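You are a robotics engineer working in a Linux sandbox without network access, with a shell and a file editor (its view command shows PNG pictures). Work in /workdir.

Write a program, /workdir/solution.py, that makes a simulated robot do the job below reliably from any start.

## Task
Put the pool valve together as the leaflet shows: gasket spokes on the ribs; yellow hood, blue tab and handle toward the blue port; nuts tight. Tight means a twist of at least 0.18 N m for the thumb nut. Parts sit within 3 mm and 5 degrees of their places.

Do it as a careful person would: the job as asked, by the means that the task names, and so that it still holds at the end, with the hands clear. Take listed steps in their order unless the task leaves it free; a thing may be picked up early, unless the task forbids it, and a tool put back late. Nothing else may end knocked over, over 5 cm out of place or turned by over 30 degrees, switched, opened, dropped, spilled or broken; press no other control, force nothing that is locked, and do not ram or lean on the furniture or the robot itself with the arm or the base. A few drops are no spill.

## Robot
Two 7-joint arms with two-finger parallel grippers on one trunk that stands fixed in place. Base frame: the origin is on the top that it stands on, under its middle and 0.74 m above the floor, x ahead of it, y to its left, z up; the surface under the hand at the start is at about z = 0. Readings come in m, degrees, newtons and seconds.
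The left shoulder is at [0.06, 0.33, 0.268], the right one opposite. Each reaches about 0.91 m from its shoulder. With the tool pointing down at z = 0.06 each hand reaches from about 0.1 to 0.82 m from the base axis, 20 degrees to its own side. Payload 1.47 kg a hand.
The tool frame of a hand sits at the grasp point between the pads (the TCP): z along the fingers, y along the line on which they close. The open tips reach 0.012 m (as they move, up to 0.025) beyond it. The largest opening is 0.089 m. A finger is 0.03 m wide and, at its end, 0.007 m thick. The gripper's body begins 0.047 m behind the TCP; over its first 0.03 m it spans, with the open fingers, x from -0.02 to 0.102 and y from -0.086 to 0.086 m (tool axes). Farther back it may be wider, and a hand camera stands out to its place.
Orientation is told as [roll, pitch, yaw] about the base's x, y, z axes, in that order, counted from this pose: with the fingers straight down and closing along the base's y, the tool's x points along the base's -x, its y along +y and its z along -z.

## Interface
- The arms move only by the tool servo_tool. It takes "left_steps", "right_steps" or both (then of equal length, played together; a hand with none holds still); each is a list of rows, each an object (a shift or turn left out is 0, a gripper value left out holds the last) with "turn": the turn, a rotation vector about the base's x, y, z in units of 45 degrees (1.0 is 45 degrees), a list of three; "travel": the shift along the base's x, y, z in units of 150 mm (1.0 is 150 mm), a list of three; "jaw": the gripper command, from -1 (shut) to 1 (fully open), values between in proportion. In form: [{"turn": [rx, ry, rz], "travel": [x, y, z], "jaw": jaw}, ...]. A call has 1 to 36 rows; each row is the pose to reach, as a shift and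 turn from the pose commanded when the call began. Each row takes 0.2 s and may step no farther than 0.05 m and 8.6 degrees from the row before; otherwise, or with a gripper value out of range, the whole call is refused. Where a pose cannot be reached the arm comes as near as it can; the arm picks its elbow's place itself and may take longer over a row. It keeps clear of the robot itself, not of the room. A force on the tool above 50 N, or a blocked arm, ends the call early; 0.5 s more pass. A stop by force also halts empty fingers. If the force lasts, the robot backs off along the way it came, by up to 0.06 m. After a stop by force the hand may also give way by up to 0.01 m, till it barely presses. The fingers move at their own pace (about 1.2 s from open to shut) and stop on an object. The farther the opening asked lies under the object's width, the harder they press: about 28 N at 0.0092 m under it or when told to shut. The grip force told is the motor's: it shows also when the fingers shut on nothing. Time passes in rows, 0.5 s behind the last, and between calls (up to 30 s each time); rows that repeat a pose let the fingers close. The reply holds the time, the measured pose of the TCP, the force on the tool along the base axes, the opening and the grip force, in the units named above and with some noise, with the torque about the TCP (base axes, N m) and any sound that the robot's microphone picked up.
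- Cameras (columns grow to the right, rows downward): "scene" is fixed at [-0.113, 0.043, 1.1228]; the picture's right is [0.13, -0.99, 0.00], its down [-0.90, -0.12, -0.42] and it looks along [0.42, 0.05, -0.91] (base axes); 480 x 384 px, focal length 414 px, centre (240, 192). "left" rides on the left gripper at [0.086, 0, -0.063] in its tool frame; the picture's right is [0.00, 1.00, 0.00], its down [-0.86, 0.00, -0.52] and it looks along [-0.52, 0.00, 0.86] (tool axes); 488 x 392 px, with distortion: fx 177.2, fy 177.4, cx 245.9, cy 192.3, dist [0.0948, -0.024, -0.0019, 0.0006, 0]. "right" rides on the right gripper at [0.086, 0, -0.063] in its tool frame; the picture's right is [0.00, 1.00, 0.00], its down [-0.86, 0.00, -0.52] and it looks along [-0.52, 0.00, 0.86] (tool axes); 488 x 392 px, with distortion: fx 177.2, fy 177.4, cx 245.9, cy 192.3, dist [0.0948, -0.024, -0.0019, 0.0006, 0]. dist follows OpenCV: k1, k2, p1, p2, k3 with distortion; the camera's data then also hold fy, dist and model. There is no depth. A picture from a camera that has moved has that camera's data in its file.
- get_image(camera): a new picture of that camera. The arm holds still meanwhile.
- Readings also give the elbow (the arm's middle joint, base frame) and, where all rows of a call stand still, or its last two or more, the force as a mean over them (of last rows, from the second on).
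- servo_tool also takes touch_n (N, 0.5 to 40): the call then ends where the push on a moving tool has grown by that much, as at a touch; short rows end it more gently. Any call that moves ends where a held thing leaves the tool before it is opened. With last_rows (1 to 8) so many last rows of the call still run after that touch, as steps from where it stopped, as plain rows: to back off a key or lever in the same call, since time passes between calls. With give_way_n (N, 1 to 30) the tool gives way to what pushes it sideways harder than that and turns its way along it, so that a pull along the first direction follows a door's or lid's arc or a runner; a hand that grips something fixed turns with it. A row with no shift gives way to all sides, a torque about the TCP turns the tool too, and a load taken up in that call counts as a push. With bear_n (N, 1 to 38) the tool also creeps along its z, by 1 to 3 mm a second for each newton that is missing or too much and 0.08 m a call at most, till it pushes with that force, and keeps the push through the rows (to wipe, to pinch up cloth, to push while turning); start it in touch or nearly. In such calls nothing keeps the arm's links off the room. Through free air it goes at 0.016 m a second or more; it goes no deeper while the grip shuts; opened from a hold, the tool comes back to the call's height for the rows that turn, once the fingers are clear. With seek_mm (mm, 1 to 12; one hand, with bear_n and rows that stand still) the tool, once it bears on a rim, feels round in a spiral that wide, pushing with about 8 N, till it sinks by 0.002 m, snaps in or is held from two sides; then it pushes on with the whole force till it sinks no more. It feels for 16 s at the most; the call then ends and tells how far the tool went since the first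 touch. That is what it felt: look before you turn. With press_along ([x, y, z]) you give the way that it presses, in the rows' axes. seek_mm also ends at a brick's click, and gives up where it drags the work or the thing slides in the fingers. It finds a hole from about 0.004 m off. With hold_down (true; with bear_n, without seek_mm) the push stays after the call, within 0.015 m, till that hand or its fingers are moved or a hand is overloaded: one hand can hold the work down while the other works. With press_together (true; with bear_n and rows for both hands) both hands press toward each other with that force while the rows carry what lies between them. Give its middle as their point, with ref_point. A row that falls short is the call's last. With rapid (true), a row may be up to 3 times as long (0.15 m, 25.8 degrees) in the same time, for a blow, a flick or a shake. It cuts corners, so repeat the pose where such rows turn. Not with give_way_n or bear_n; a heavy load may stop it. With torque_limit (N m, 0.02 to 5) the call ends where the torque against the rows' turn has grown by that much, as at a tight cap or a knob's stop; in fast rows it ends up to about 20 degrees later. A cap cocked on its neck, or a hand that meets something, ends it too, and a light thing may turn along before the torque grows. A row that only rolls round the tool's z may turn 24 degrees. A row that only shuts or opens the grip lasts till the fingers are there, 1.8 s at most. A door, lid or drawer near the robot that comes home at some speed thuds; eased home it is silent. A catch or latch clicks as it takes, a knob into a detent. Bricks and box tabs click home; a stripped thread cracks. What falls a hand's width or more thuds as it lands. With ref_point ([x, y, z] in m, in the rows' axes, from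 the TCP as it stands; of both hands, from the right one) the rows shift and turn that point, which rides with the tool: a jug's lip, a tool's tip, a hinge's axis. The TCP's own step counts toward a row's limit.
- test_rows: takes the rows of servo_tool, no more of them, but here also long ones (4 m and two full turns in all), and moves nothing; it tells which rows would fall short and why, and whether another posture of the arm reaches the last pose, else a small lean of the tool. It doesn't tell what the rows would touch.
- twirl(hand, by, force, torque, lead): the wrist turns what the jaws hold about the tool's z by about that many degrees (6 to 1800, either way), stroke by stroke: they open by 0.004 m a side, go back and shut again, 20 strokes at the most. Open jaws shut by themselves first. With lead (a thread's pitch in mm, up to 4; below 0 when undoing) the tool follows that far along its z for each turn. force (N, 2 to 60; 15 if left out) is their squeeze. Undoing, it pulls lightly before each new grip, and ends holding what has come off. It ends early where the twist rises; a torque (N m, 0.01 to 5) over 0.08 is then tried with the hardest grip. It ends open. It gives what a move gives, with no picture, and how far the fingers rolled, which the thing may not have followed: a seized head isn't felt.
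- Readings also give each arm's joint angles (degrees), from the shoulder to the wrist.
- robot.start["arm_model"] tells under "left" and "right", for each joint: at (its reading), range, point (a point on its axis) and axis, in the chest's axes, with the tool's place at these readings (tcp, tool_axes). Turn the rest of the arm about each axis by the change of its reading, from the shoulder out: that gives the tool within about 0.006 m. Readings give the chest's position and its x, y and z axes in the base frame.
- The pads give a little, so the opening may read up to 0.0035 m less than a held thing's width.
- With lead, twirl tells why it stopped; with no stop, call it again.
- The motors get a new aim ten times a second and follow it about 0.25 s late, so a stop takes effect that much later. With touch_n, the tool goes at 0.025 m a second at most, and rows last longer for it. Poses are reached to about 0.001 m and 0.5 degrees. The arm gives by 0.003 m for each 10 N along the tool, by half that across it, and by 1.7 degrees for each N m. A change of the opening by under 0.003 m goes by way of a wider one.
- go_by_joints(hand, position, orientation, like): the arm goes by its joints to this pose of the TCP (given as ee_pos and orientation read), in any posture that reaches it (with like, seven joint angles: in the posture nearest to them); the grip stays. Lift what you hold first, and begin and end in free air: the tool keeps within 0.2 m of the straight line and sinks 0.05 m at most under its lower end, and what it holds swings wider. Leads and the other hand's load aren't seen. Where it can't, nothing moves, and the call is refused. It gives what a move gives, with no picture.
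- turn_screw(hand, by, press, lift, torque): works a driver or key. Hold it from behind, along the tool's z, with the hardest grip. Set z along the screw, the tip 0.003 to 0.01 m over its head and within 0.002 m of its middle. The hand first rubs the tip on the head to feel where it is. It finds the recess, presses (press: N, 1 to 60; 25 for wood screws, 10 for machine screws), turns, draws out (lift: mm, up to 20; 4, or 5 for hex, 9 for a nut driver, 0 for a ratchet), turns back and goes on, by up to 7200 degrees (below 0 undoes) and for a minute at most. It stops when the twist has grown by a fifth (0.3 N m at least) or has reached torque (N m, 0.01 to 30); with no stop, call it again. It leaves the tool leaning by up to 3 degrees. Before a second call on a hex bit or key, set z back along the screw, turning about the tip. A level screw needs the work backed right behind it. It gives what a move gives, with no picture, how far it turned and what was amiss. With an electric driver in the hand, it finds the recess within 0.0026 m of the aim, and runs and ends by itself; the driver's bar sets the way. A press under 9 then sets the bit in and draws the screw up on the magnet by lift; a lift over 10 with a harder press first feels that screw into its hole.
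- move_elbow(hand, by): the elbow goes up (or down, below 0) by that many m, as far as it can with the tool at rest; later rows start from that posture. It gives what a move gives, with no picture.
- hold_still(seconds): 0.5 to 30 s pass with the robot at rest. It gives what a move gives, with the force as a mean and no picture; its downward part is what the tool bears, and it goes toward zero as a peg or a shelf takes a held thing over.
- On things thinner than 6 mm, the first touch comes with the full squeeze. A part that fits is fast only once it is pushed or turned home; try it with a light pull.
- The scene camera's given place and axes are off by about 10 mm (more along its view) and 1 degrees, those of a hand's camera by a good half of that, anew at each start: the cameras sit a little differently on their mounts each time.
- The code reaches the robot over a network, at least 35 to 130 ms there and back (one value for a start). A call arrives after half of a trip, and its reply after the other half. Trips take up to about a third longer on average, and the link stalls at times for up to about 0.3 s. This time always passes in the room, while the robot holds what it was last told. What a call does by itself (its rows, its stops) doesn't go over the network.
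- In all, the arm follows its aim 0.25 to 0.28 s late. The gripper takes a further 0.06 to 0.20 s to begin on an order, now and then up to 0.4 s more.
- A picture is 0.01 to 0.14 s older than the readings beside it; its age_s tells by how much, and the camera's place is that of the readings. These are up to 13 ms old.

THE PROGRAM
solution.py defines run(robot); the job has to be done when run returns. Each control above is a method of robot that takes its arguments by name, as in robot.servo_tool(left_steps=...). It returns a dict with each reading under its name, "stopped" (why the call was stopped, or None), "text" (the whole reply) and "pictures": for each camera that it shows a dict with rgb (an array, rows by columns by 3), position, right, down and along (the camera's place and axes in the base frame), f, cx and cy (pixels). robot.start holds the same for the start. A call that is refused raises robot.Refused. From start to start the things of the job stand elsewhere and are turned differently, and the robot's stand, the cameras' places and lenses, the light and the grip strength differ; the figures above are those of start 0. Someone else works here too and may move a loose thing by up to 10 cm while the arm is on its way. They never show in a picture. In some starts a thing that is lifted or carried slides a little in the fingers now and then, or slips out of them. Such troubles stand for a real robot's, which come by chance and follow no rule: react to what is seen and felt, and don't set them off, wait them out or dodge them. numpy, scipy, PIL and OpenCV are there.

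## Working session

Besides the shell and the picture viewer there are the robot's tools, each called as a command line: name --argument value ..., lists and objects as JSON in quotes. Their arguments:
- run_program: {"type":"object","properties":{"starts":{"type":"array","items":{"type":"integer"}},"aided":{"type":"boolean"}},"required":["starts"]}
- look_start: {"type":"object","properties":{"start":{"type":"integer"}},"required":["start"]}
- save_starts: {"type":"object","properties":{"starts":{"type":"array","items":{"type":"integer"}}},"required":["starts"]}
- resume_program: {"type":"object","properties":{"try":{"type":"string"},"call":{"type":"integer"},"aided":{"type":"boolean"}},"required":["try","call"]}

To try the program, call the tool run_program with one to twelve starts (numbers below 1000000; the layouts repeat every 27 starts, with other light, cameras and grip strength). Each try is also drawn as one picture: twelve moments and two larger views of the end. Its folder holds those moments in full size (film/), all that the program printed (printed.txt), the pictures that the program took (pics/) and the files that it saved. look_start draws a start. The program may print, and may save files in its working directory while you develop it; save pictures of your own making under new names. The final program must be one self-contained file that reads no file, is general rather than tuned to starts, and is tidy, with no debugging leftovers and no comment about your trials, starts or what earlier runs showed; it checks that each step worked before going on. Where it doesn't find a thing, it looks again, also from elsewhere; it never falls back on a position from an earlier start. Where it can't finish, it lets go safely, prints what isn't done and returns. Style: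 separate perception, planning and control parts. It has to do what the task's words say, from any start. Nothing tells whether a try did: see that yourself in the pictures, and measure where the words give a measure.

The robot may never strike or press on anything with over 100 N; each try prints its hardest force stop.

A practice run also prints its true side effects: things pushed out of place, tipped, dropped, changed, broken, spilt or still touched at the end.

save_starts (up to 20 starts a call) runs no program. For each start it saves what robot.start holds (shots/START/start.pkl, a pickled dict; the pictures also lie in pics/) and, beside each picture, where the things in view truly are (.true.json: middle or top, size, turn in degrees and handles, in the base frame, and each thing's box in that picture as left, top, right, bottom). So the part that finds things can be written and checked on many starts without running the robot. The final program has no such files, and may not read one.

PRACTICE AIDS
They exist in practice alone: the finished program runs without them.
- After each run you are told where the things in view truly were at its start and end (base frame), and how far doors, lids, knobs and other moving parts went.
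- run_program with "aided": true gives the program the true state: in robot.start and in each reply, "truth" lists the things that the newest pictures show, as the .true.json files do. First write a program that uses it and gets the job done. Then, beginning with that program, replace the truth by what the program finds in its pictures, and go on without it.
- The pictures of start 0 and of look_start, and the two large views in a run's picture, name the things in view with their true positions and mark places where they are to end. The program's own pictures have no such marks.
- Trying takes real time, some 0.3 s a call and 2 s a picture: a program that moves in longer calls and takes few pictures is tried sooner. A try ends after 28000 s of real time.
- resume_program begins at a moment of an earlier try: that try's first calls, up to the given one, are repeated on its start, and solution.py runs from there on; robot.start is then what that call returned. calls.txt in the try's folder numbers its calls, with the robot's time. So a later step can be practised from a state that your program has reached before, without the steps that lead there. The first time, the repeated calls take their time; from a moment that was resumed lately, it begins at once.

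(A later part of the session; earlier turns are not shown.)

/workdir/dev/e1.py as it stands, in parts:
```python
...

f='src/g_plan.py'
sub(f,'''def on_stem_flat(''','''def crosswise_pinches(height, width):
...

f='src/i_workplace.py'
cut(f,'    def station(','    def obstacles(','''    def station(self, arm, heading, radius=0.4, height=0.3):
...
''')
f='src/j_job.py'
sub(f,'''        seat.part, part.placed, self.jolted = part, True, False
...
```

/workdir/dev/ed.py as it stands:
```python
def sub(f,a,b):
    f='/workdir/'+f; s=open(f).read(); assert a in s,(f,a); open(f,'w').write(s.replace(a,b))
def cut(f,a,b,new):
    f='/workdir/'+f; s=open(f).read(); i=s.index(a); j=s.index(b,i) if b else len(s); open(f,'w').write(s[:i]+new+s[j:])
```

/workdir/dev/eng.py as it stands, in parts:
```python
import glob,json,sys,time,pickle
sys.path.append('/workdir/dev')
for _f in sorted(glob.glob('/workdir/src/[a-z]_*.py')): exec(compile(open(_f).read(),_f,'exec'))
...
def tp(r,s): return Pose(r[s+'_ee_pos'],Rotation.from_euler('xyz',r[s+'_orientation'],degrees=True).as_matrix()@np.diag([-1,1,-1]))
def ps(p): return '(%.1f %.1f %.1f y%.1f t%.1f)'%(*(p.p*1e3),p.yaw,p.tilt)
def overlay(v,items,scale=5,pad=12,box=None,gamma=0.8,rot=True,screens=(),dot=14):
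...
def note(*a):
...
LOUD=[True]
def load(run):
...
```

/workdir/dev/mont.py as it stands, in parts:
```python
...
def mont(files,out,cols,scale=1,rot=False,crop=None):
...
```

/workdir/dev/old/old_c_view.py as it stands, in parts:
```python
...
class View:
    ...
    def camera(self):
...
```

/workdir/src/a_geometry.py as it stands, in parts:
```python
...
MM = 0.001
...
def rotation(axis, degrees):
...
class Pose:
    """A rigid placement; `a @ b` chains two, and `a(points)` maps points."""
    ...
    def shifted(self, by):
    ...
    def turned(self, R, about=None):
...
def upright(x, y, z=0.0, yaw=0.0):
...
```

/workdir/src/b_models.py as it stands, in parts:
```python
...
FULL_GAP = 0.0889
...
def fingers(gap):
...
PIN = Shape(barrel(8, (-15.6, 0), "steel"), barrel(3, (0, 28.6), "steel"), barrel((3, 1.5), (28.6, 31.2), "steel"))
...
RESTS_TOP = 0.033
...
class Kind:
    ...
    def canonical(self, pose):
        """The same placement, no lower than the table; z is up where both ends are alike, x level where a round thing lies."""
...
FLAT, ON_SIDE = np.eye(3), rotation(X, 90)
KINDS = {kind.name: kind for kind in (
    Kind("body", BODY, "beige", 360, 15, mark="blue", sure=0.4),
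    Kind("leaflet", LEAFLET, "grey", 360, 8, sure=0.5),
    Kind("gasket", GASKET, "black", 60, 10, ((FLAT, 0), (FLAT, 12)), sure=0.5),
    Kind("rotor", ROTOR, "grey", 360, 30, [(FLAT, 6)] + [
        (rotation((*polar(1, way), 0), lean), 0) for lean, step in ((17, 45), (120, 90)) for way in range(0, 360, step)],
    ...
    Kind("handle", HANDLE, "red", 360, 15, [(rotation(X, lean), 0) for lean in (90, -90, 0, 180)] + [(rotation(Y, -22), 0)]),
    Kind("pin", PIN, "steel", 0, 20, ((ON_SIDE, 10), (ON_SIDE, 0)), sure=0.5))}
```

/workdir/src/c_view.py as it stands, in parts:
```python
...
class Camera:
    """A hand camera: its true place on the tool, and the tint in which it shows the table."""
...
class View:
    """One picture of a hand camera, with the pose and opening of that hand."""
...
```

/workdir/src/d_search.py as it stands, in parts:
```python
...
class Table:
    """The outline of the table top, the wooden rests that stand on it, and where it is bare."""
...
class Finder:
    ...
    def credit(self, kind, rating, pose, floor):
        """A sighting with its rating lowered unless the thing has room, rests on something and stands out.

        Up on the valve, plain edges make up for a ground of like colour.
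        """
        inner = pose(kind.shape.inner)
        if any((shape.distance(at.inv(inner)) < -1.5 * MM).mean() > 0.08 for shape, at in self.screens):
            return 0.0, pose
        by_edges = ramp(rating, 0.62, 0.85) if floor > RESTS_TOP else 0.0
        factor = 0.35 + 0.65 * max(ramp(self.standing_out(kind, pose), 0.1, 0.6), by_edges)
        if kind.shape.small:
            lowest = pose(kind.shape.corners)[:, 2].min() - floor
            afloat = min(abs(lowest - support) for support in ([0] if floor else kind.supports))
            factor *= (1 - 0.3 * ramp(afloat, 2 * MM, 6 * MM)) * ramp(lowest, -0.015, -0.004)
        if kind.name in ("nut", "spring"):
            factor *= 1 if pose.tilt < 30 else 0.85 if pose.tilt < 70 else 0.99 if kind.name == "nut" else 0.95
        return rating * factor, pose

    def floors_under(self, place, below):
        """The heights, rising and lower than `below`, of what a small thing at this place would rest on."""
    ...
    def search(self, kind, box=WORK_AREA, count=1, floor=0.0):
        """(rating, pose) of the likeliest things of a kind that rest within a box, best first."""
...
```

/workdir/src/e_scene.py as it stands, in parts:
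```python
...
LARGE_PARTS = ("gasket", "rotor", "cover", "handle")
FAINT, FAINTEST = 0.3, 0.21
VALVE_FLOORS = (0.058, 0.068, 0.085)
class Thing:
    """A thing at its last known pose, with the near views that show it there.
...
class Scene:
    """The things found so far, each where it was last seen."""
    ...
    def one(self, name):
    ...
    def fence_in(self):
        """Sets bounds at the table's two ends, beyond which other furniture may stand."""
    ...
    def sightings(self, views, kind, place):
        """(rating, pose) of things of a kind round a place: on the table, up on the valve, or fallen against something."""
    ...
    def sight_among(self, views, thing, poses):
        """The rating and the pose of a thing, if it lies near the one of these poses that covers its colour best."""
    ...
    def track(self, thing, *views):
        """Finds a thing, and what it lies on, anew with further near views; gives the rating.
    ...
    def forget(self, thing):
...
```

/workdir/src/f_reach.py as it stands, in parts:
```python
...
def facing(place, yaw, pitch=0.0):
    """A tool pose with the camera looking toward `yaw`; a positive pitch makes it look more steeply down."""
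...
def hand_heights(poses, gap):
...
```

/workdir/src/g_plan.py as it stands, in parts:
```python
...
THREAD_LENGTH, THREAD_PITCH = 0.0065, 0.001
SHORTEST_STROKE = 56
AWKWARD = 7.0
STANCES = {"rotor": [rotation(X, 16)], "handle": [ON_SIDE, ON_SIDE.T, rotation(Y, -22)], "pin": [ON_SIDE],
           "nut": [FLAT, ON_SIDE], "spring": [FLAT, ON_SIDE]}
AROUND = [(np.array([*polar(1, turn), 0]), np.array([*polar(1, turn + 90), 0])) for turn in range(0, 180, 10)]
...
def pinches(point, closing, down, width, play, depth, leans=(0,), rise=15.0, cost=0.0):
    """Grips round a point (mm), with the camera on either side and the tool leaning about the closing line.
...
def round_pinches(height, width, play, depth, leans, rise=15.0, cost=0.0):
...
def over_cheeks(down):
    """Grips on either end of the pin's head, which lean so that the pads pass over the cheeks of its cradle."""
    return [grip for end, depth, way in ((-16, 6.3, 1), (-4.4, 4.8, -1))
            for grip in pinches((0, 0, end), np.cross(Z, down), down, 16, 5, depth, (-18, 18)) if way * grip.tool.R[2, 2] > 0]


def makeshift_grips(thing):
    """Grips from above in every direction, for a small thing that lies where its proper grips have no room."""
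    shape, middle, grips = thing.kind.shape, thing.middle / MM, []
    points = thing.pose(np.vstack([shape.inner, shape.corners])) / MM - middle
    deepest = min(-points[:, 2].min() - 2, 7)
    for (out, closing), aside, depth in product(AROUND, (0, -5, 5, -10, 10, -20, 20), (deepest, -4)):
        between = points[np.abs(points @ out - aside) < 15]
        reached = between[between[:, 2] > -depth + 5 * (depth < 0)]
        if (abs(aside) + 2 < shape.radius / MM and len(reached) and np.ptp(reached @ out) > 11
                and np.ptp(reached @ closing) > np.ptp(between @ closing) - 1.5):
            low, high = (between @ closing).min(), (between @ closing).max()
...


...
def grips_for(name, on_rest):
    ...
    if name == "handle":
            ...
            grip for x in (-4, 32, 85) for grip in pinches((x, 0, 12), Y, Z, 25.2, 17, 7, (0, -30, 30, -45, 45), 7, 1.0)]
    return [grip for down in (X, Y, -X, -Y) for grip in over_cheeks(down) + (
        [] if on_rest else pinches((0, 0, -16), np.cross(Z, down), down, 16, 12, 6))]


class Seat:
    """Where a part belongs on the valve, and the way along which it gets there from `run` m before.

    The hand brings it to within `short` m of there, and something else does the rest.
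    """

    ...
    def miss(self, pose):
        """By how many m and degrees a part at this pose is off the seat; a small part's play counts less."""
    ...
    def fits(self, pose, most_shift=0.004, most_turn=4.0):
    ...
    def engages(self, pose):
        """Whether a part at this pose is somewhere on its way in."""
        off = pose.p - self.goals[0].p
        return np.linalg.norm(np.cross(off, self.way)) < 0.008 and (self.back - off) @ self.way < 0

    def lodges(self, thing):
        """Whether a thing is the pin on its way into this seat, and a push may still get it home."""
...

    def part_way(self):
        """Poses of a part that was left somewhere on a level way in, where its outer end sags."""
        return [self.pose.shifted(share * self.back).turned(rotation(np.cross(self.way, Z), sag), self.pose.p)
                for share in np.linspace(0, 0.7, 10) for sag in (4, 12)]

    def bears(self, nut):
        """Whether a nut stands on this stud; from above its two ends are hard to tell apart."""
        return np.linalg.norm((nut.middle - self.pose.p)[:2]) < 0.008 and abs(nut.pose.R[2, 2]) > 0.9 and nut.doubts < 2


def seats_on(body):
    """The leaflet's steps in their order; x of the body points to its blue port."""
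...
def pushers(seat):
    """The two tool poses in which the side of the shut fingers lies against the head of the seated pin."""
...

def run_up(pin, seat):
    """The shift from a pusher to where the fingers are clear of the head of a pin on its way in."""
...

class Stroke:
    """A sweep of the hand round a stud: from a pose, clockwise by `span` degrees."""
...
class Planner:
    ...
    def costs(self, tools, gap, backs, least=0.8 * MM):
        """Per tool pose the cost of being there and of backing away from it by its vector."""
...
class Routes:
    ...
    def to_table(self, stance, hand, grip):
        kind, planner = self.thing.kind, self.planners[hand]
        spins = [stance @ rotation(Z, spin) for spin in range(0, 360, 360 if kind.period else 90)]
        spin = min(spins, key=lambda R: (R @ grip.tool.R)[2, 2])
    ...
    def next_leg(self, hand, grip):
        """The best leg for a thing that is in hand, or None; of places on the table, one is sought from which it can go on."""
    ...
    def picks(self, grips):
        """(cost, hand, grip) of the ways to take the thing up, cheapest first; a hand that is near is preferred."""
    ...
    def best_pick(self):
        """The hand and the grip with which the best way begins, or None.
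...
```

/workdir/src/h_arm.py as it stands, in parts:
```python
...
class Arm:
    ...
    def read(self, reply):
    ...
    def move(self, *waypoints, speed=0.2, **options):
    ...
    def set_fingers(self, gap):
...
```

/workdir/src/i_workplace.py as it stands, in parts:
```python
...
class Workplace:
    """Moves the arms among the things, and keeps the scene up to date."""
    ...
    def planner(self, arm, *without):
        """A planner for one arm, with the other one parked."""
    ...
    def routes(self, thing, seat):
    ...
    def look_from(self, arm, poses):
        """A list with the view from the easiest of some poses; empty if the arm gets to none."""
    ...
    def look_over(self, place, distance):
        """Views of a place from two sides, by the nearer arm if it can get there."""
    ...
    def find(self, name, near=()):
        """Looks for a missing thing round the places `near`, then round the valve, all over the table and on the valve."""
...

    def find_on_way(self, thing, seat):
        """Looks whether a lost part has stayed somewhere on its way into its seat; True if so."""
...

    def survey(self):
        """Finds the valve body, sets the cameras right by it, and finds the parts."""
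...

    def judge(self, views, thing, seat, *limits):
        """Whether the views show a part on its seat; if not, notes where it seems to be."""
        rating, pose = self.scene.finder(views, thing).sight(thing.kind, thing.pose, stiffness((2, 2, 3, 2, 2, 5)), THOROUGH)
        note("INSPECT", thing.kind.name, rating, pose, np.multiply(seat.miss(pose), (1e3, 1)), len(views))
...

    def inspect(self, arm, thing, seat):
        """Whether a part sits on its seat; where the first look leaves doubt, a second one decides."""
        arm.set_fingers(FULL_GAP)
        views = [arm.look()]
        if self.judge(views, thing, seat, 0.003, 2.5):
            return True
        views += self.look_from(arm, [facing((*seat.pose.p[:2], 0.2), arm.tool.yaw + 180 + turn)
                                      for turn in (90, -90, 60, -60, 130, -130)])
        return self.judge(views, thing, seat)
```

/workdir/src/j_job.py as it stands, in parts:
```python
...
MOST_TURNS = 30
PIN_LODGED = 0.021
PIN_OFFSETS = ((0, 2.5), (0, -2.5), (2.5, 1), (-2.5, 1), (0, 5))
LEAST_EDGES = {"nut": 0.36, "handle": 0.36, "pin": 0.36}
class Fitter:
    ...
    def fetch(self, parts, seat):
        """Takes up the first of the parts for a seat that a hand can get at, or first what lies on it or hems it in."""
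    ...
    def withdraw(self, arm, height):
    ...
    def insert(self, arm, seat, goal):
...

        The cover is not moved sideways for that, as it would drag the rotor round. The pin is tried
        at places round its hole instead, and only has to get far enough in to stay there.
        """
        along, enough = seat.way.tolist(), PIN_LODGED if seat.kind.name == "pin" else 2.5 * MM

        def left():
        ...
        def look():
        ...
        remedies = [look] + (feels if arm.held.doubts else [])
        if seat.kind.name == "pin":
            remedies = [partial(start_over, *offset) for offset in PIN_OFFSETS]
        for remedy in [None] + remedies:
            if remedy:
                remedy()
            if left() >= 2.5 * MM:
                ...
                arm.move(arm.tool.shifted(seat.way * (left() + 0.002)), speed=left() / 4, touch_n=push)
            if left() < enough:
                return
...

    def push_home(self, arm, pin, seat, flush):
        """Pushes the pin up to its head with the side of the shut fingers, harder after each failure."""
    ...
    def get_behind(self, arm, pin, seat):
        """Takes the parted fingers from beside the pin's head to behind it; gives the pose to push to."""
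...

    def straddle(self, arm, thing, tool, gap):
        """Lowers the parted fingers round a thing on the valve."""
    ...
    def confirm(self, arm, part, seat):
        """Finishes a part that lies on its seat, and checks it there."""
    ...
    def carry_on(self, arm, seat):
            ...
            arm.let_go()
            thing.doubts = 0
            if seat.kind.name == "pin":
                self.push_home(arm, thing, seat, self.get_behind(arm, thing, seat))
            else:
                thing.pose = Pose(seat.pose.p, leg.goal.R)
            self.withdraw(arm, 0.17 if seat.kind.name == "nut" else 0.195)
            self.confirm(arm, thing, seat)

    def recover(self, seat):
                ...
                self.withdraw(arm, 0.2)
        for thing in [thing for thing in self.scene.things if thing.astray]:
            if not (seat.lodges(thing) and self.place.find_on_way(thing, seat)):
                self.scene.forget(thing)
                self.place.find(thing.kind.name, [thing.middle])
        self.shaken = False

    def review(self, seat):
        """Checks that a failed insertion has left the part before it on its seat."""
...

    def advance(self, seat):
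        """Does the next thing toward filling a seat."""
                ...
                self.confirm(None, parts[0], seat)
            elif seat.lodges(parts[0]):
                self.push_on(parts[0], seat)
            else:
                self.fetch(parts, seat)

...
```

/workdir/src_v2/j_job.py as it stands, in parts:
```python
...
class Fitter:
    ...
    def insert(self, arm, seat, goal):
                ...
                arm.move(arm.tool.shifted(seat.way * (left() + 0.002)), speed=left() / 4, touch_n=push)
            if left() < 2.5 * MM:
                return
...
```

```bash
cd /workdir && cat > /tmp/e.py <<'EOF'
import sys; sys.path.append('/workdir/dev')
from ed import *
# perception
sub('src/e_scene.py','FAINT, FAINTEST = 0.3, 0.21','PLAIN, FAINT, FAINTEST = 0.36, 0.3, 0.21')
# planning
sub('src/g_plan.py','''        return np.linalg.norm(np.cross(off, self.way)) < 0.008 and (self.back - off) @ self.way < 0''',
'''        leeway = 0.016 if self.kind.name == "pin" else 0.008
        return np.linalg.norm(np.cross(off, self.way)) < leeway and (self.back - off) @ self.way < 0''')
cut('src/g_plan.py','''    def lodges(self, thing):''','''    def bears(self, nut):''','''    def part_way(self):
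        """Poses of the pin when it is left somewhere on its way in; the farther out it is, the more it may sag."""
        return [self.pose.shifted(-out * MM * self.way).turned(rotation(np.cross(self.way, Z), sag), self.pose.p)
                for out in range(0, 28, 3) for sag in range(3, 4 + out + out // 4, 8)]

    def lodges(self, pin):
        """Whether the pin is so far in that a push may get it home."""
        return self.engages(pin.pose) and (self.pose.p - pin.pose.p) @ self.way < PIN_LODGED and pin.doubts < 2

''')
sub('src/g_plan.py','''SHORTEST_STROKE = 56
''','''SHORTEST_STROKE = 56
PIN_LODGED = 0.0165
''')
cut('src/g_plan.py','def run_up(pin, seat):','class Stroke:','')
cut('src/g_plan.py','''    return [grip for end, depth, way in ((-16''','''

def makeshift_grips''','''    return [grip for end, depth, way, cost in ((-16, 6.3, 1, 2.0), (-4.4, 4.8, -1, 0.0))
            for grip in pinches((0, 0, end), np.cross(Z, down), down, 16, 5, depth, (-18, 18), cost=cost)
            if way * grip.tool.R[2, 2] > 0]
''')
sub('src/g_plan.py','''    """Grips on either end of the pin's head, which lean so that the pads pass over the cheeks of its cradle."""''',
'''    """Grips on either end of the pin's head, which lean so that the pads pass over the cheeks of its cradle.

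    The one next to the shank is the surer, but leaves no room to put the pin in.
    """''')
# workplace
cut('src/i_workplace.py','''    def find_on_way(self, thing, seat):''','''    def survey(self):''','')
sub('src/i_workplace.py','''    def judge(self, views, thing, seat, *limits):
        """Whether the views show a part on its seat; if not, notes where it seems to be."""
''','''    def sight_pin(self, views, pin, seat):
        """Notes where on its way in the views show the pin; if they do not, it is astray."""
        rating, pose = self.scene.sight_among(views, pin, seat.part_way()) if views else (0.0, pin.pose)
        note("ON WAY", pin.kind.name, rating, pose, np.multiply(seat.miss(pose), (1e3, 1)), len(views))
        pin.pose, pin.astray = pin.kind.canonical(pose), rating < PLAIN

    def judge(self, views, thing, seat, *limits):
        """Whether the views show a part on its seat; if not, notes where it seems to be."""
        if thing.kind.name == "pin":
            self.sight_pin(views, thing, seat)
            return not thing.astray and seat.fits(thing.pose, *limits)
''')
# job
sub('src/j_job.py','PIN_LODGED = 0.021\n','')
sub('src/j_job.py','''        The cover is not moved sideways for that, as it would drag the rotor round. The pin is tried
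        at places round its hole instead, and only has to get far enough in to stay there.
        """
        along, enough = seat.way.tolist(), PIN_LODGED if seat.kind.name == "pin" else 2.5 * MM
''','''        The cover is not moved sideways for that, as it would drag the rotor round, and the pin
        is tried at places round its hole instead.
        """
        along = seat.way.tolist()
''')
sub('src/j_job.py','if left() < enough:','if left() < 2.5 * MM:')
cut('src/j_job.py','''    def push_home(self, arm, pin, seat, flush):''','''    def straddle(''','''    def push_home(self, arm, seat, flush, force):
        """Pushes the pin up to its head with the side of the shut fingers."""
        arm.set_fingers(0.0)
        arm.move(flush.shifted(0.003 * seat.way), touch_n=force)
        note("  pushed", (arm.tool.p - flush.p) * 1e3, arm.gap, arm.stopped)
        arm.move(arm.tool.shifted(-0.008 * seat.way), speed=0.05)

    def finish_pin(self, arm, seat):
        """Takes the fingers from beside the head of the inserted pin to behind it, and pushes it home."""
        flush = max(pushers(seat), key=lambda pose: pose.R[:, 0] @ arm.tool.R[:, 0])
        arm.set_fingers(0.032)
        arm.move(arm.tool.shifted(-0.025 * seat.way), speed=0.05)
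        arm.move(flush.shifted(-0.012 * seat.way), speed=0.05)
        self.push_home(arm, seat, flush, 4)

    def push_on(self, pin, seat):
        """Pushes home a pin that has stayed part way in, harder the second time."""
        pin.doubts += 1
        back, poses = -(PIN_LODGED + 0.008) * seat.way, pushers(seat)
        cost, arm, flush = min(((cost + np.linalg.norm(pin.middle - arm.tool.p), arm, flush) for arm in self.arms
                                for cost, flush in zip(self.place.planner(arm, pin).costs(poses, 0.0, back), poses)), key=by_score)
        if np.isfinite(cost):
            self.straddle(arm, pin, flush.shifted(back), 0.0)
            self.push_home(arm, seat, flush, 4 + 3 * pin.doubts)
            self.withdraw(arm, 0.195)
            self.confirm(arm, pin, seat)

''')
sub('src/j_job.py','''            thing.doubts = 0
            if seat.kind.name == "pin":
                self.push_home(arm, thing, seat, self.get_behind(arm, thing, seat))
            else:
                thing.pose = Pose(seat.pose.p, leg.goal.R)
            self.withdraw(arm, 0.17 if seat.kind.name == "nut" else 0.195)
''','''            if seat.kind.name == "pin":
                self.finish_pin(arm, seat)
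            self.withdraw(arm, 0.17 if seat.kind.name == "nut" else 0.195)
            thing.pose, thing.doubts = Pose(seat.pose.p, leg.goal.R), 0
''')
cut('src/j_job.py','''        for thing in [thing for thing in self.scene.things if thing.astray]:''','''        self.shaken = False

    def review''','''        for thing in [thing for thing in self.scene.things if thing.astray]:
            if thing.kind.name == "pin" == seat.kind.name and seat.engages(thing.pose):
                self.place.sight_pin(self.place.look_over(seat.pose.p + seat.back / 2, 0.17), thing, seat)
            if thing.astray:
                self.scene.forget(thing)
                self.place.find(thing.kind.name, [thing.middle])
''')
sub('src/j_job.py','''            elif seat.lodges(parts[0]):
                self.push_on(parts[0], seat)
            else:
''','''            elif seat.kind.name == "pin":
                self.see_to_pin(parts[0], seat)
            else:
''')
sub('src/j_job.py','''    def advance(self, seat):''','''    def see_to_pin(self, pin, seat):
        """Pushes the pin if it is far enough in, else fetches it: by way of the table if it hangs out or has eluded the fingers."""
        if seat.lodges(pin):
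            self.push_on(pin, seat)
        else:
            if seat.engages(pin.pose) or pin.on_rest and seat.turns > 1:
                pin.doubts = 2
            self.fetch([pin], seat)

    def advance(self, seat):''')
EOF
python3 /tmp/e.py && cat > dev/t120.py <<'EOF'
from eng import *
import re,os
LOUD[0]=False
for f in sorted(glob.glob('/workdir/runs/0*/notes.txt'),reverse=True):
    d=os.path.dirname(f)
    if int(d.split('/')[-1][:3])<26 or not os.path.exists(d+'/log.pkl'): continue
    N=open(f).read().split('\n')
    if not any('INSPECT pin' in l for l in N): continue
    m=next((re.search(r'STEP \d+ pin after call (\d+)',l) for l in N if re.search(r'STEP \d+ pin',l)),None)
    if not m or not os.path.exists(d+f'/state_{m[1]}.pkl'): continue
    S=pickle.load(open(d+f'/state_{m[1]}.pkl','rb')); L=load(d.split('/')[-1]); off=402 if '041' in d else 0
    sc=Scene([np.array([0.06,0.33,0.268]),np.array([0.06,-0.33,0.268])])
    for n,p,R,placed in S['things']:
        t=Thing(KINDS[n],Pose(p,R)); t.placed=placed; sc.things.append(t)
    sc.table=Table.__new__(Table); vars(sc.table).update(S['table'])
    cams={}
    for s,(p,R,tint) in zip(('left','right'),S['cams']): cams[s]=Camera(); cams[s].mount,cams[s].table_tint=Pose(p,R),tint
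    seat=seats_on(sc.one('body').pose)[-1]; pin=sc.one('pin'); pics=[]
    for l in N:
        m=re.search(r'picture (\d+) (\w+)',l)
        if m: pics.append((int(m[1])-off,m[2]))
        m=re.search(r'(INSPECT|ON WAY) pin ([\d.e-]+) .* (\d) (\||$)',l)
        if m:
            vs=[View(L[c][2]['pictures'][s],cams[s],tp(L[c-1][2],s),L[c-1][2][s+'_finger_gap']) for c,s in pics[-int(m[3]):]]
            t0=time.time(); r,p=sc.sight_among(vs,pin,seat.part_way())
            T=L[pics[-1][0]][2].get('truth') or []; T=T.get('things',[]) if isinstance(T,dict) else T
            t=next((t for t in T if t['name']=='handle pin'),None); e=''
            if t: e='true out %5.1f dz %5.1f t%d err %s'%((seat.pose(PIN.middle)-t['centre'])@seat.way*1e3,(t['centre'][2]-0.138)*1e3,t['tilt'],np.round((p(PIN.middle)-t['centre'])*1e3,1))
            print(d[-12:],m[1][:2],len(vs),'old %.2f new %.2f'%(float(m[2]),r),'out %4.1f t%2.0f'%((seat.pose.p-p.p)@seat.way*1e3,p.tilt),'fits' if r>PLAIN and seat.fits(p,*((0.003,2.5) if len(vs)==1 else ())) else '    ',e,flush=True)
EOF
OPENBLAS_NUM_THREADS=1 python3 dev/t120.py
```

```text
042_start231 ON 2 old 0.51 new 0.51 out 18.2 t78      true out  18.6 dz  -2.0 t80 err [ 0.3 -0.5 -0.7]
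042_start231 IN 1 old 0.77 new 0.69 out 16.4 t66      true out  14.6 dz  -1.0 t82 err [-2.5 -0.4  0.9]
042_start231 IN 2 old 0.79 new 0.80 out 14.5 t81      true out  14.6 dz  -1.0 t82 err [-0.  -0.6 -1.1]
042_start231 IN 1 old 0.44 new 0.47 out -1.1 t84      true out  -0.4 dz   0.0 t87 err [0.7 0.2 0.6]
042_start231 IN 2 old 0.77 new 0.77 out -0.9 t85 fits true out  -0.4 dz   0.0 t87 err [ 0.5  0.2 -0.1]
042_start231 IN 1 old 0.27 new 0.40 out 17.5 t76      true out  69.6 dz -37.0 t90 err [51.8 -0.4 36. ]
042_start231 IN 2 old 0.08 new 0.19 out 24.5 t64      true out  69.6 dz -37.0 t90 err [44.2  1.  29.6]
042_start231 IN 1 old 0.22 new 0.41 out 29.8 t68      true out  69.6 dz -37.0 t90 err [39.3  0.8 31.2]
042_start231 IN 2 old 0.07 new 0.20 out 24.2 t61      true out  69.6 dz -37.0 t90 err [44.5 -0.3 28.3]
042_start231 IN 1 old 0.24 new 0.39 out 29.1 t67      true out  69.6 dz -37.0 t90 err [39.9  0.5 31.9]
042_start231 IN 2 old 0.06 new 0.19 out 28.0 t67      true out  69.6 dz -37.0 t90 err [41.   0.7 32.9]
042_start231 IN 1 old 0.26 new 0.54 out 17.3 t61      true out  22.6 dz  -7.0 t63 err [4.4 0.4 5.7]
042_start231 IN 2 old 0.26 new 0.68 out 20.9 t63      true out  22.6 dz  -7.0 t63 err [ 0.8  0.4 -1.2]
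042_start231 IN 1 old 0.28 new 0.46 out  9.6 t81      true out  22.6 dz  -8.0 t61 err [12.9  0.2  7.4]
042_start231 IN 2 old 0.29 new 0.66 out 20.6 t61      true out  22.6 dz  -8.0 t61 err [ 1.1  0.4 -0.2]
042_start222 IN 1 old 0.66 new 0.56 out -0.7 t84      true out  -0.4 dz   0.0 t87 err [ 0.3 -0.3  0.4]
042_start222 IN 2 old 0.86 new 0.85 out -0.7 t84 fits true out  -0.4 dz   0.0 t87 err [ 0.3 -0.4  0.3]
042_start222 IN 1 old 0.64 new 0.57 out -0.3 t85      true out  -0.4 dz   0.0 t87 err [-0.1 -0.  -0.5]
042_start222 IN 2 old 0.84 new 0.83 out -0.5 t85 fits true out  -0.4 dz   0.0 t87 err [ 0.1 -0.1  0.1]
042_start222 IN 1 old 0.48 new 0.64 out 20.5 t68      true out  21.6 dz  -5.0 t69 err [ 0.6  0.1 -0.1]
042_start222 IN 2 old 0.28 new 0.68 out 20.6 t69      true out  21.6 dz  -5.0 t69 err [ 0.5  0.1 -0.7]
042_start222 IN 1 old 0.24 new 0.25 out 23.4 t65      true out  39.6 dz -21.0 t0 err [15.6  0.1 11.7]
042_start222 IN 2 old 0.09 new 0.22 out 24.0 t56      true out  39.6 dz -21.0 t0 err [14.3 -1.  10.1]
042_start219 ON 2 old 0.73 new 0.74 out 14.8 t82      true out  15.6 dz  -1.0 t82 err [ 0.7  0.4 -0.7]
042_start219 IN 1 old 0.39 new 0.43 out -1.0 t85      true out  -0.4 dz   0.0 t87 err [ 0.6 -0.1  0.7]
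042_start219 IN 1 old 0.28 new 0.50 out 22.2 t70      true out  20.6 dz  -4.0 t73 err [-2.1 -0.2  2.3]
042_start219 IN 2 old 0.29 new 0.47 out 20.0 t73      true out  20.6 dz  -4.0 t73 err [ 0.2 -0.  -0.2]
042_start219 IN 1 old 0.44 new 0.51 out 13.6 t84      true out  20.6 dz  -4.0 t72 err [ 6.9 -0.3  4.4]
042_start219 IN 2 old 0.37 new 0.68 out 20.1 t72      true out  20.6 dz  -4.0 t72 err [ 0.1 -0.5 -1.2]
042_start219 IN 1 old 0.17 new 0.49 out 19.0 t66      true out  22.6 dz  -7.0 t65 err [ 2.9 -0.5  2.2]
042_start219 IN 2 old 0.27 new 0.60 out 20.6 t66      true out  22.6 dz  -7.0 t65 err [ 1.3 -0.5 -0.4]
042_start216 ON 2 old 0.65 new 0.65 out 12.0 t84      true out  12.6 dz   0.0 t84 err [ 0.6  0.3 -0.7]
042_start216 IN 1 old 0.63 new 0.60 out -0.6 t84      true out  -0.4 dz   0.0 t87 err [0.2 0.4 0.3]
042_start216 IN 2 old 0.81 new 0.81 out -0.6 t85 fits true out  -0.4 dz   0.0 t87 err [0.2 0.3 0.5]
042_start216 IN 1 old 0.63 new 0.70 out 19.7 t75      true out  19.6 dz  -3.0 t76 err [-0.4  0.3 -2.9]
042_start216 IN 2 old 0.63 new 0.64 out 18.2 t74      true out  19.6 dz  -3.0 t76 err [1.2 0.3 0.7]
042_start216 IN 1 old 0.67 new 0.70 out 19.4 t75      true out  18.6 dz  -2.0 t78 err [-1.   0.2 -3. ]
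042_start216 IN 2 old 0.67 new 0.69 out 17.8 t76      true out  18.6 dz  -2.0 t78 err [0.6 0.3 0.3]
042_start216 IN 1 old 0.72 new 0.75 out 18.2 t76      true out  17.6 dz  -2.0 t78 err [-0.8  0.6 -2.4]
042_start216 IN 2 old 0.71 new 0.72 out 17.1 t76      true out  17.6 dz  -2.0 t78 err [0.3 0.7 0.1]
042_start216 IN 1 old 0.64 new 0.56 out -0.7 t85      true out  -0.4 dz   0.0 t87 err [ 0.3  0.8 -0.3]
042_start216 ON 2 old 0.13 new 0.13 out 22.5 t56      true out  70.6 dz -37.0 t90 err [ 46.9 -10.8  29.6]
042_start216 IN 1 old 0.71 new 0.60 out -0.6 t85      true out  -0.4 dz   0.0 t87 err [ 0.2  0.9 -0.6]
042_start216 IN 2 old 0.80 new 0.80 out -0.5 t85 fits true out  -0.4 dz   0.0 t87 err [ 0.1  0.7 -0.2]
041_start204 IN 1 old 0.62 new 0.54 out -0.9 t84      true out  -0.1 dz   0.0 t87 err [ 0.7 -1.   0.3]
041_start204 IN 2 old 0.76 new 0.76 out -0.5 t85 fits true out  -0.1 dz   0.0 t87 err [ 0.3 -0.9 -0.8]
032_start135 IN 1 old 0.83 new 0.56 out -0.9 t85      true out  -0.3 dz   0.0 t87 err [0.5 0.1 0.3]
032_start135 IN 2 old 0.90 new 0.84 out -0.6 t86 fits true out  -0.3 dz   0.0 t87 err [ 0.2 -0.1 -0.2]
032_start124 IN 1 old 0.79 new 0.60 out -0.6 t86      true out  -0.3 dz   1.0 t87 err [ 0.3 -0.3 -1.3]
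031_start123 IN 1 old 0.75 new 0.52 out -0.3 t85      true out   0.6 dz   0.0 t87 err [ 0.9  0.3 -0.2]
031_start115 IN 1 old 0.77 new 0.52 out -0.7 t86 fits true out  -0.4 dz   0.0 t87 err [ 0.3  0.  -0.6]
030_start112 IN 1 old 0.75 new 0.59 out -0.3 t87 fits true out   0.6 dz   0.0 t87 err [ 0.9  0.2 -0.7]
030_start105 IN 1 old 0.79 new 0.47 out -0.3 t86 fits true out  -0.3 dz   0.0 t87 err [-0.1 -0.  -0.8]
/028_start72 IN 1 old 0.79 new 0.54 out -0.2 t85      true out   0.7 dz   0.0 t87 err [ 0.8 -0.2 -0.6]
/028_start62 IN 1 old 0.81 new 0.48 out -0.8 t85      true out  -0.4 dz   1.0 t87 err [ 0.4  0.4 -0.9]
```

```bash
cd /workdir && cat > /tmp/e.py <<'EOF'
import sys; sys.path.append('/workdir/dev')
from ed import *
sub('src/i_workplace.py','''        if thing.kind.name == "pin":
            self.sight_pin(views, thing, seat)
            return not thing.astray and seat.fits(thing.pose, *limits)
''','')
sub('src/i_workplace.py','''        """Notes where on its way in the views show the pin; if they do not, it is astray."""''',
 '''        """Whether the views show the pin home; notes where on its way in it is, or else that it is astray."""''')
sub('src/i_workplace.py','''        pin.pose, pin.astray = pin.kind.canonical(pose), rating < PLAIN
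''','''        pin.pose, pin.astray = pin.kind.canonical(pose), rating < PLAIN
        return not pin.astray and seat.lacking(pose) < 2 * MM
''')
cut('src/i_workplace.py','''    def inspect(self, arm, thing, seat):''','','''    def inspect(self, arm, thing, seat):
        """Whether a part sits on its seat; a second look decides for the pin, and where the first leaves doubt."""
        arm.set_fingers(FULL_GAP)
        views, is_pin = [arm.look()], thing.kind.name == "pin"
        if not is_pin and self.judge(views, thing, seat, 0.003, 2.5):
            return True
        views += self.look_from(arm, [facing((*seat.pose.p[:2], 0.2), arm.tool.yaw + 180 + turn)
                                      for turn in (90, -90, 60, -60, 130, -130)])
        return self.sight_pin(views, thing, seat) if is_pin else self.judge(views, thing, seat)
''')
sub('src/g_plan.py','''    def part_way(self):''','''    def lacking(self, pose):
        """How far a part at this pose has yet to go along its way in."""
        return (self.pose.p - pose.p) @ self.way

    def part_way(self):''')
sub('src/g_plan.py','(self.pose.p - pin.pose.p) @ self.way < PIN_LODGED','self.lacking(pin.pose) < PIN_LODGED')
sub('src/g_plan.py','''"pin": [ON_SIDE],
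           "nut": [FLAT, ON_SIDE]''','''"pin": [ON_SIDE, FLAT],
           "nut": [FLAT, ON_SIDE]''')
cut('src/g_plan.py','''    return [grip for down in (X, Y, -X, -Y) for grip in over_cheeks(down)''','''

class Seat:''','''    in_cradle = [grip for down in (X, Y, -X, -Y) for grip in over_cheeks(down)]
    if on_rest:
        return in_cradle
    lying = [grip for down in (X, Y, -X, -Y) for grip in pinches((0, 0, -16), np.cross(Z, down), down, 16, 12, 6)]
    return in_cradle + lying + round_pinches(-7, 16, 12, 7.2, (0, -45, 45), rise=7.2, cost=2.0)
''')
sub('src/b_models.py','((ON_SIDE, 10), (ON_SIDE, 0)), sure=0.5','((ON_SIDE, 10), (ON_SIDE, 0), (FLAT, 0)), sure=0.5')
sub('src/d_search.py','''        return rating * factor, pose

    def floors_under''','''        if kind.name == "pin" and pose.tilt < 30:
            factor *= 0.85
        return rating * factor, pose

    def floors_under''')
EOF
python3 /tmp/e.py; awk '/^ 7[2-9]|^ [89]|^1[01]/' runs/042_start222/notes.txt | grep -v -e travel -e settled -e "before pin" -e "loose pin" -e "regard pin" -e insert | uniq | sed 's/stopped in row \([0-9]*\).*force on the tool.*/STOP \1/' | cut -c1-150 | tail -110 | head -100; ls runs/042_start222/*.pkl
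```

```text
 738.9    final pin (291.1 98.8 164.3 y89.5 t90.0) | err [ 0.9 -0.3  0.3] true y-90 t90
 743.0 FAULT stop 18 
 753.3    call 489 servo_tool STOP 1
 753.3   pushed [-12.74  -0.25   1.05] 0.0001 STOP 1
 758.1   picture 494 right 
 758.1 INSPECT pin 0.4848 (313.6 101.0 135.4 y-90.6 t90.0) [17.22  0.21] 1 | err [ 7.4 -0.1  2.4] true y-87 t69
 762.4   picture 497 right 
 762.4 INSPECT pin 0.2815 (316.5 101.1 141.1 y-90.4 t87.9) [13.69  1.29] 2 | err [10.3  0.1  8.4] true y-87 t69
 762.4 SETBACK the pin does not sit right 
 771.1   picture 501 left 
 776.7   picture 504 left 
 776.7 INSPECT handle 0.9992 (341.6 101.4 126.5 y-90.6 t3.0) [2.16 3.02] 2 | err [-0.7  0.2 -1.4] true y-90 t4
 783.0    call 508 servo_tool STOP 1
 783.0   pushed [-2.24 -0.25 -0.25] 0.0002 STOP 1
 787.7   picture 513 left 
 787.7 INSPECT pin 0.2447 (324.2 99.2 138.8 y-88.1 t89.9) [4.38 1.25] 1 | err [36.  -1.5 21.8] true y-73 t0
 791.9   picture 516 left 
 791.9 INSPECT pin 0.08622 (326.7 99.8 141.1 y-90.7 t85.1) [1.75 2.96] 2 | err [38.5 -1.3 24.8] true y-73 t0
 791.9 SETBACK the pin does not sit right 
 797.4    call 518 servo_tool STOP 2
 797.4 SETBACK the fingers met something beside the pin 
 803.9   picture 523 left 
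 808.9   picture 526 left 
 808.9 find pin [0.3345 0.0997 0.1418] 0.21 (302.7 106.1 100.9 y116.7 t88.0) | err [ 13.7   8.6 -15.8] true y-73 t0
 823.1   picture 529 left 
 828.2   picture 532 left 
 828.2   track pin 0.3883 (303.6 103.8 100.8 y103.0 t89.4) 2 | err [ 15.2   4.5 -16.1] true y-73 t0
 834.5   picture 535 left 
 839.4   picture 538 left 
 839.4 find pin [ 0.34  0.1  -0.  ] 0.2183 (501.4 307.4 18.2 y-119.0 t89.9) | err [198.6 210.2 -98.8] true y-73 t0
 843.9   picture 541 left 
 848.8   picture 544 left 
 848.8   track pin 0.2383 (496.9 310.4 18.7 y-159.6 t90.4) 2 | err [198.2 216.7 -98.3] true y-73 t0
 855.8   picture 547 left 
 860.7   picture 550 left 
 860.7 find pin [0.45  0.094 0.   ] 0 None 
 866.8   picture 553 left 
 872.1   picture 556 left 
 872.1 find pin [0.2   0.094 0.   ] 0 None 
 876.2   picture 559 left 
 881.1   picture 562 left 
 881.1 find pin [0.45  0.325 0.   ] 0.1537 (501.0 318.6 18.5 y100.1 t89.7) | err [212.6 219.  -98.4] true y-73 t0
 885.8   picture 565 left 
 889.2   picture 568 left 
 889.2 find pin [0.2   0.325 0.   ] 0.2469 (287.8 527.0 18.8 y19.9 t90.1) | err [ -5.6 418.7 -98.2] true y-73 t0
 892.8   picture 571 left 
 897.7   picture 574 left 
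 897.7   track pin 0.1903 (287.1 536.9 18.6 y-20.5 t90.8) 2 | err [-11.7 428.6 -98.5] true y-73 t0
 906.1   picture 578 right 
 911.0   picture 581 right 
 911.0 find pin [ 0.45  -0.137  0.   ] 0 None 
 915.3   picture 584 right 
 921.4   picture 589 right 
 921.4 find pin [ 0.2   -0.137  0.   ] 0 None 
 929.5   picture 593 left 
 934.4   picture 596 left 
 934.4 find pin [0.45  0.556 0.   ] 0.3086 (292.3 557.5 17.4 y-18.1 t88.2) | err [ -6.1 449.1 -99.4] true y-73 t0
 940.3   picture 599 left 
 949.0   picture 604 left 
 949.0   track pin 0.1308 (284.6 558.6 19.0 y39.7 t90.9) 2 | err [ -6.4 451.6 -98.2] true y-73 t0
 955.0   picture 607 left 
 959.9   picture 610 left 
 959.9 find pin [0.2   0.556 0.   ] 0.2081 (270.6 563.1 18.1 y-137.1 t90.3) | err [-30.8 467.8 -98.9] true y-73 t0
 968.2   picture 614 right 
 973.0   picture 617 right 
 973.0 find pin [ 0.45  -0.368  0.   ] 0 None 
 977.5   picture 620 right 
 981.0   picture 623 right 
 981.0 find pin [ 0.2   -0.368  0.   ] 0 None 
 988.5   picture 627 left 
 993.4   picture 630 left 
 993.4 find pin [0.3489 0.0999 0.0528] 0.2223 (502.4 307.0 17.8 y-116.5 t90.3) | err [199.4 209.5 -99.2] true y-73 t0
1010.3   picture 635 left 
1015.2   picture 638 left 
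1015.2   track pin 0.214 (501.4 309.1 17.9 y-118.0 t83.9) 2 | err [198.6 211.8 -98.3] true y-73 t0
1015.2 choose pin (303.6 103.8 100.8 y103.0 t89.4) to_seat 2.309 right (287.8 100.1 119.7 y13.0 t179.4) | err [ 15.2   4.5 -16.1] true y-73 t0
1024.4   picture 642 right 
1028.5   picture 645 right 
1028.5   track pin 0.3056 (303.5 104.7 100.8 y114.1 t86.3) 4 | err [ 14.6   6.9 -15.7] true y-73 t0
1028.5 choose pin (303.5 104.7 100.8 y114.1 t86.3) to_table_unturned 2.429 right (300.6 101.6 119.4 y-0.0 t180.0) | err [ 14.6   6.9 -15.7] true y-73 
1036.0   picture 648 right 
1039.9   picture 651 right 
1039.9   track pin 0.2761 (303.6 103.4 100.5 y103.0 t88.4) 4 | err [ 15.2   4.1 -16.3] true y-73 t0
1039.9 SETBACK the pin is not where it was seen 
1051.3   picture 655 left 
1056.2   picture 658 left 
1056.2 find pin [0.3106 0.1079 0.1013] 0.2032 (505.4 308.0 8.2 y57.3 t90.6) | err [ 216.   202.8 -108.9] true y-73 t0
1071.0   picture 661 left 
1075.8   picture 664 left 
1075.8 find pin [ 0.34  0.1  -0.  ] 0.1859 (495.0 302.8 17.4 y-79.5 t89.8) | err [191.3 200.4 -99.6] true y-73 t0
1081.7   picture 667 left 
1087.0   picture 670 left 
1087.0 find pin [0.2   0.094 0.   ] 0 None 
1091.7   picture 673 left 
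1096.7   picture 676 left 
1096.7 find pin [0.45  0.094 0.   ] 0 None 
1100.7   picture 679 left 
1104.2   picture 682 left 
1104.2 find pin [0.2   0.325 0.   ] 0 None 
1108.5   picture 685 left 
runs/042_start222/log.pkl
runs/042_start222/state_137.pkl
runs/042_start222/state_188.pkl
runs/042_start222/state_388.pkl
runs/042_start222/state_42.pkl
runs/042_start222/state_445.pkl
runs/042_start222/state_69.pkl
runs/042_start222/state_97.pkl
```

```bash
cd /workdir && cat > dev/t121.py <<'EOF'
from eng import *
d='042_start222'; L=load(d); S=pickle.load(open(f'/workdir/runs/{d}/state_445.pkl','rb'))
class R: start=L[0][2]
W=Workplace(R); sc=W.scene
for n,p,Rm,placed in S['things']:
    if n!='pin': t=Thing(KINDS[n],Pose(p,Rm)); t.placed=placed; sc.things.append(t)
sc.table=Table.__new__(Table); vars(sc.table).update(S['table']); sc.fence_in()
for a,(p,Rm,tint) in zip(W.arms,S['cams']): a.camera.mount,a.camera.table_tint=Pose(p,Rm),tint
def V(c):
    s=L[c][1]['camera']; return View(L[c][2]['pictures'][s],W.arms[s=='right'].camera,tp(L[c-1][2],s),L[c-1][2][s+'_finger_gap'])
K=KINDS['pin']; ims=[]
for cs,place in (((523,526),(0.3345,0.0997,0.14)),((529,532),(0.31,0.1,0.1)),((627,630),(0.3489,0.1,0.0528)),((655,658),(0.31,0.108,0.1)),((642,645),(0.31,0.1,0.1))):
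    vs=[V(c) for c in cs]; t0=time.time()
    r,p=max(sc.sightings(vs,K,np.array(place)),key=by_score,default=(0,Pose()))
    print(cs,round(r,2),ps(p),'%.1fs'%(time.time()-t0))
    pin=Thing(K,upright(0.296,0.101,0.1086)); print('   track',sc.track(pin,*vs))
    ims+=[cv2.resize(overlay(v,[(PIN,p)],scale=300,pad=25),(300,300)) for v in vs]
mont(ims,'/tmp/m.png',5)
seat=seats_on(sc.one('body').pose)[-1]
for pose in (upright(0.296,0.101,0.1086),upright(0.2,0.1,0.0156),upright(0.45,-0.3,0.0156)):
    pin=Thing(K,pose); sc.things.append(pin); t0=time.time()
    pick=W.routes(pin,seat).best_pick()
    if pick:
        leg=W.routes(pin,seat).next_leg(*pick); print('leg',leg.cost,ps(leg.goal),leg.seat,leg.taken,'%.1fs'%(time.time()-t0))
    else: print('none')
    sc.things.remove(pin)
EOF
OPENBLAS_NUM_THREADS=1 python3 dev/t121.py
```

```text
(523, 526) 0.21 (302.7 106.1 100.9 y116.7 t88.0) 10.0s
  track pin 0.4777 (303.2 105.5 100.9 y114.7 t87.9) 2
   track 0.4776828350868867
(529, 532) 0.39 (296.0 101.1 107.9 y-11.9 t0.2) 6.1s
  track pin 0.5497 (296.0 101.1 107.9 y-7.9 t0.2) 2
   track 0.5496766444257273
(627, 630) 0.22 (502.3 306.9 17.8 y-116.9 t90.3) 11.8s
  track pin 0.3622 (302.6 106.7 100.7 y122.6 t89.0) 2
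   track 0.36222797052042843
(655, 658) 0.19 (504.4 318.7 7.9 y-135.1 t90.1) 10.0s
  track pin 0.3967 (296.0 101.3 108.4 y2.2 t0.7) 2
   track 0.39671947902528626
(642, 645) 0.17 (296.1 100.9 108.6 y-4.7 t0.4) 5.1s
  track pin 0.4334 (296.1 100.9 108.6 y-10.4 t0.4) 2
   track 0.43336751418118413
choose pin (296.0 101.0 108.6 y0.0 t0.0) table 9.672 left (281.7 101.0 122.7 y180.0 t135.0)
choose pin (386.1 606.8 14.9 y30.0 t90.0) to_seat 5.359 left (374.2 627.3 37.1 y120.0 t162.0)
leg 3.0481051532445935 (386.1 606.8 14.9 y-105.0 t90.0) None None 4.6s
choose pin (200.0 100.0 15.6 y0.0 t0.0) table 3.086 right (200.0 100.0 26.5 y60.0 t180.0)
leg 0.2186454040159144 (180.0 60.0 15.6 y0.0 t0.0) None None 17.0s
choose pin (450.0 -300.0 15.6 y0.0 t0.0) table 2.468 right (450.0 -300.0 26.5 y-0.0 t180.0)
leg 0.0868579110151461 (480.0 -330.0 15.6 y0.0 t0.0) None None 19.9s
```

View /tmp/m.png

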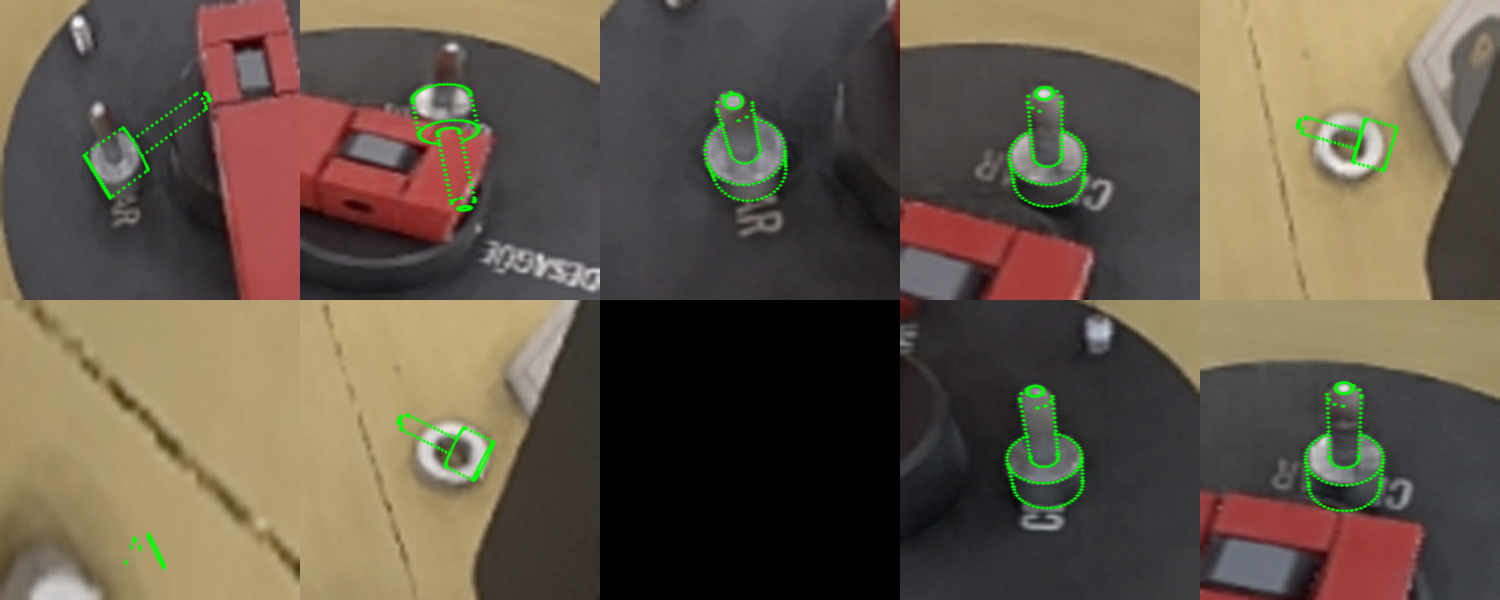

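```bash
cd /workdir && cat > /tmp/e.py <<'EOF'
import sys; sys.path.append('/workdir/dev')
from ed import *
sub('src/d_search.py','if kind.name == "pin" and pose.tilt < 30:','if kind.name == "pin" and pose.tilt < 30 and floor < RESTS_TOP:')
sub('src/g_plan.py','range(0, 360, 360 if kind.period else 90)','range(0, 360, 360 if kind.period else 10)')
EOF
python3 /tmp/e.py; cat > dev/t122.py <<'EOF'
exec(open('/workdir/dev/t121.py').read().split("K=KINDS")[0])
K=KINDS['pin']; seat=seats_on(sc.one('body').pose)[-1]
pin=Thing(K,upright(0.45,-0.3,0.0156)); sc.things.append(pin)
Rr=W.routes(pin,seat); P=Rr.picks(Rr.grips)
print(len(P),[(round(c,1),round(180-(pin.pose@g.tool).tilt)) for c,h,g in P][::6])
gs=[g for g in Rr.grips if 130<(pin.pose@g.tool).tilt<140]
print(len(gs),hand_heights([pin.pose@g.tool for g in gs[:4]],gs[0].opening))
print([Rr.to_table(ON_SIDE,W.arms[1],g).cost for g in gs[:8]])
EOF
OPENBLAS_NUM_THREADS=1 python3 dev/t122.py; sed -n '/^def hand_heights/,/^def /p;/^def hand_balls/,/^def /p' src/f_reach.py
```

```text
75 [(np.float64(2.4), 0), (np.float64(2.4), 0), (np.float64(2.4), 0), (np.float64(2.5), 0), (np.float64(2.5), 0), (np.float64(2.9), 0), (np.float64(5.0), 45), (np.float64(5.4), 45), (np.float64(5.4), 45), (np.float64(5.5), 45), (np.float64(5.7), 45), (np.float64(5.8), 45), (np.float64(6.7), 45)]
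72 [-0.01  0.   -0.01  0.  ]
[np.float64(3.0795346403516692), inf, np.float64(3.0795346403516692), inf, np.float64(3.0856231234048734), inf, np.float64(3.0856231234048757), inf]
def hand_balls(gap):
    """Centres in the tool frame and radii of balls that cover the gripper and its camera."""
    inner, tip, balls = gap / 2 / MM, tip_reach(gap) / MM, []
    for s in (-1, 1):
        balls += [(x, s * (inner + y), tip - z, 0) for x in (-15, -7.5, 0, 7.5, 15) for y in (0, 7.5) for z in (0, 8, 20, 34)]
        balls += [(x, s * (inner + 12.5), tip - z, 0) for x in (-9, 0, 9) for z in (9, 24)]
        balls += [(x, s * (inner + 11), tip - 46, 8) for x in (-8, 8)]
        balls += [(0, s * (inner + 19), tip - 53, 10), (0, s * (inner + 26), tip - 61, 10), (0, s * (inner / 2 + 30), -65, 14)]
    balls += [(0, y, -69, 22) for y in (-30, -15, 0, 15, 30)] + [(0, 0, z, 48) for z in (-110, -145, -180)]
    balls += [(86, 0, -65, 21), (65, 0, -92, 14), (-35, 0, -100, 26)]
    balls = np.array(balls) * MM
    return balls[:, :3], balls[:, 3]


class Cloud:
    """An obstacle made of balls."""

    def __init__(self, centres, radii):
        self.centres, self.radii = centres, radii
        self.corners = np.vstack([centres - radii[:, None], centres + radii[:, None]])

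    def distance(self, points):
        return (np.linalg.norm(points[:, None] - self.centres, axis=2) - self.radii).min(1)


def arm_cloud(linkage, joints, tool, gap):
def hand_heights(poses, gap):
    centres, radii = hand_balls(round(gap, 3))
    return (carried(poses, centres)[..., 2] - radii).min(1)


def strains(linkage, poses, obstacles):
```

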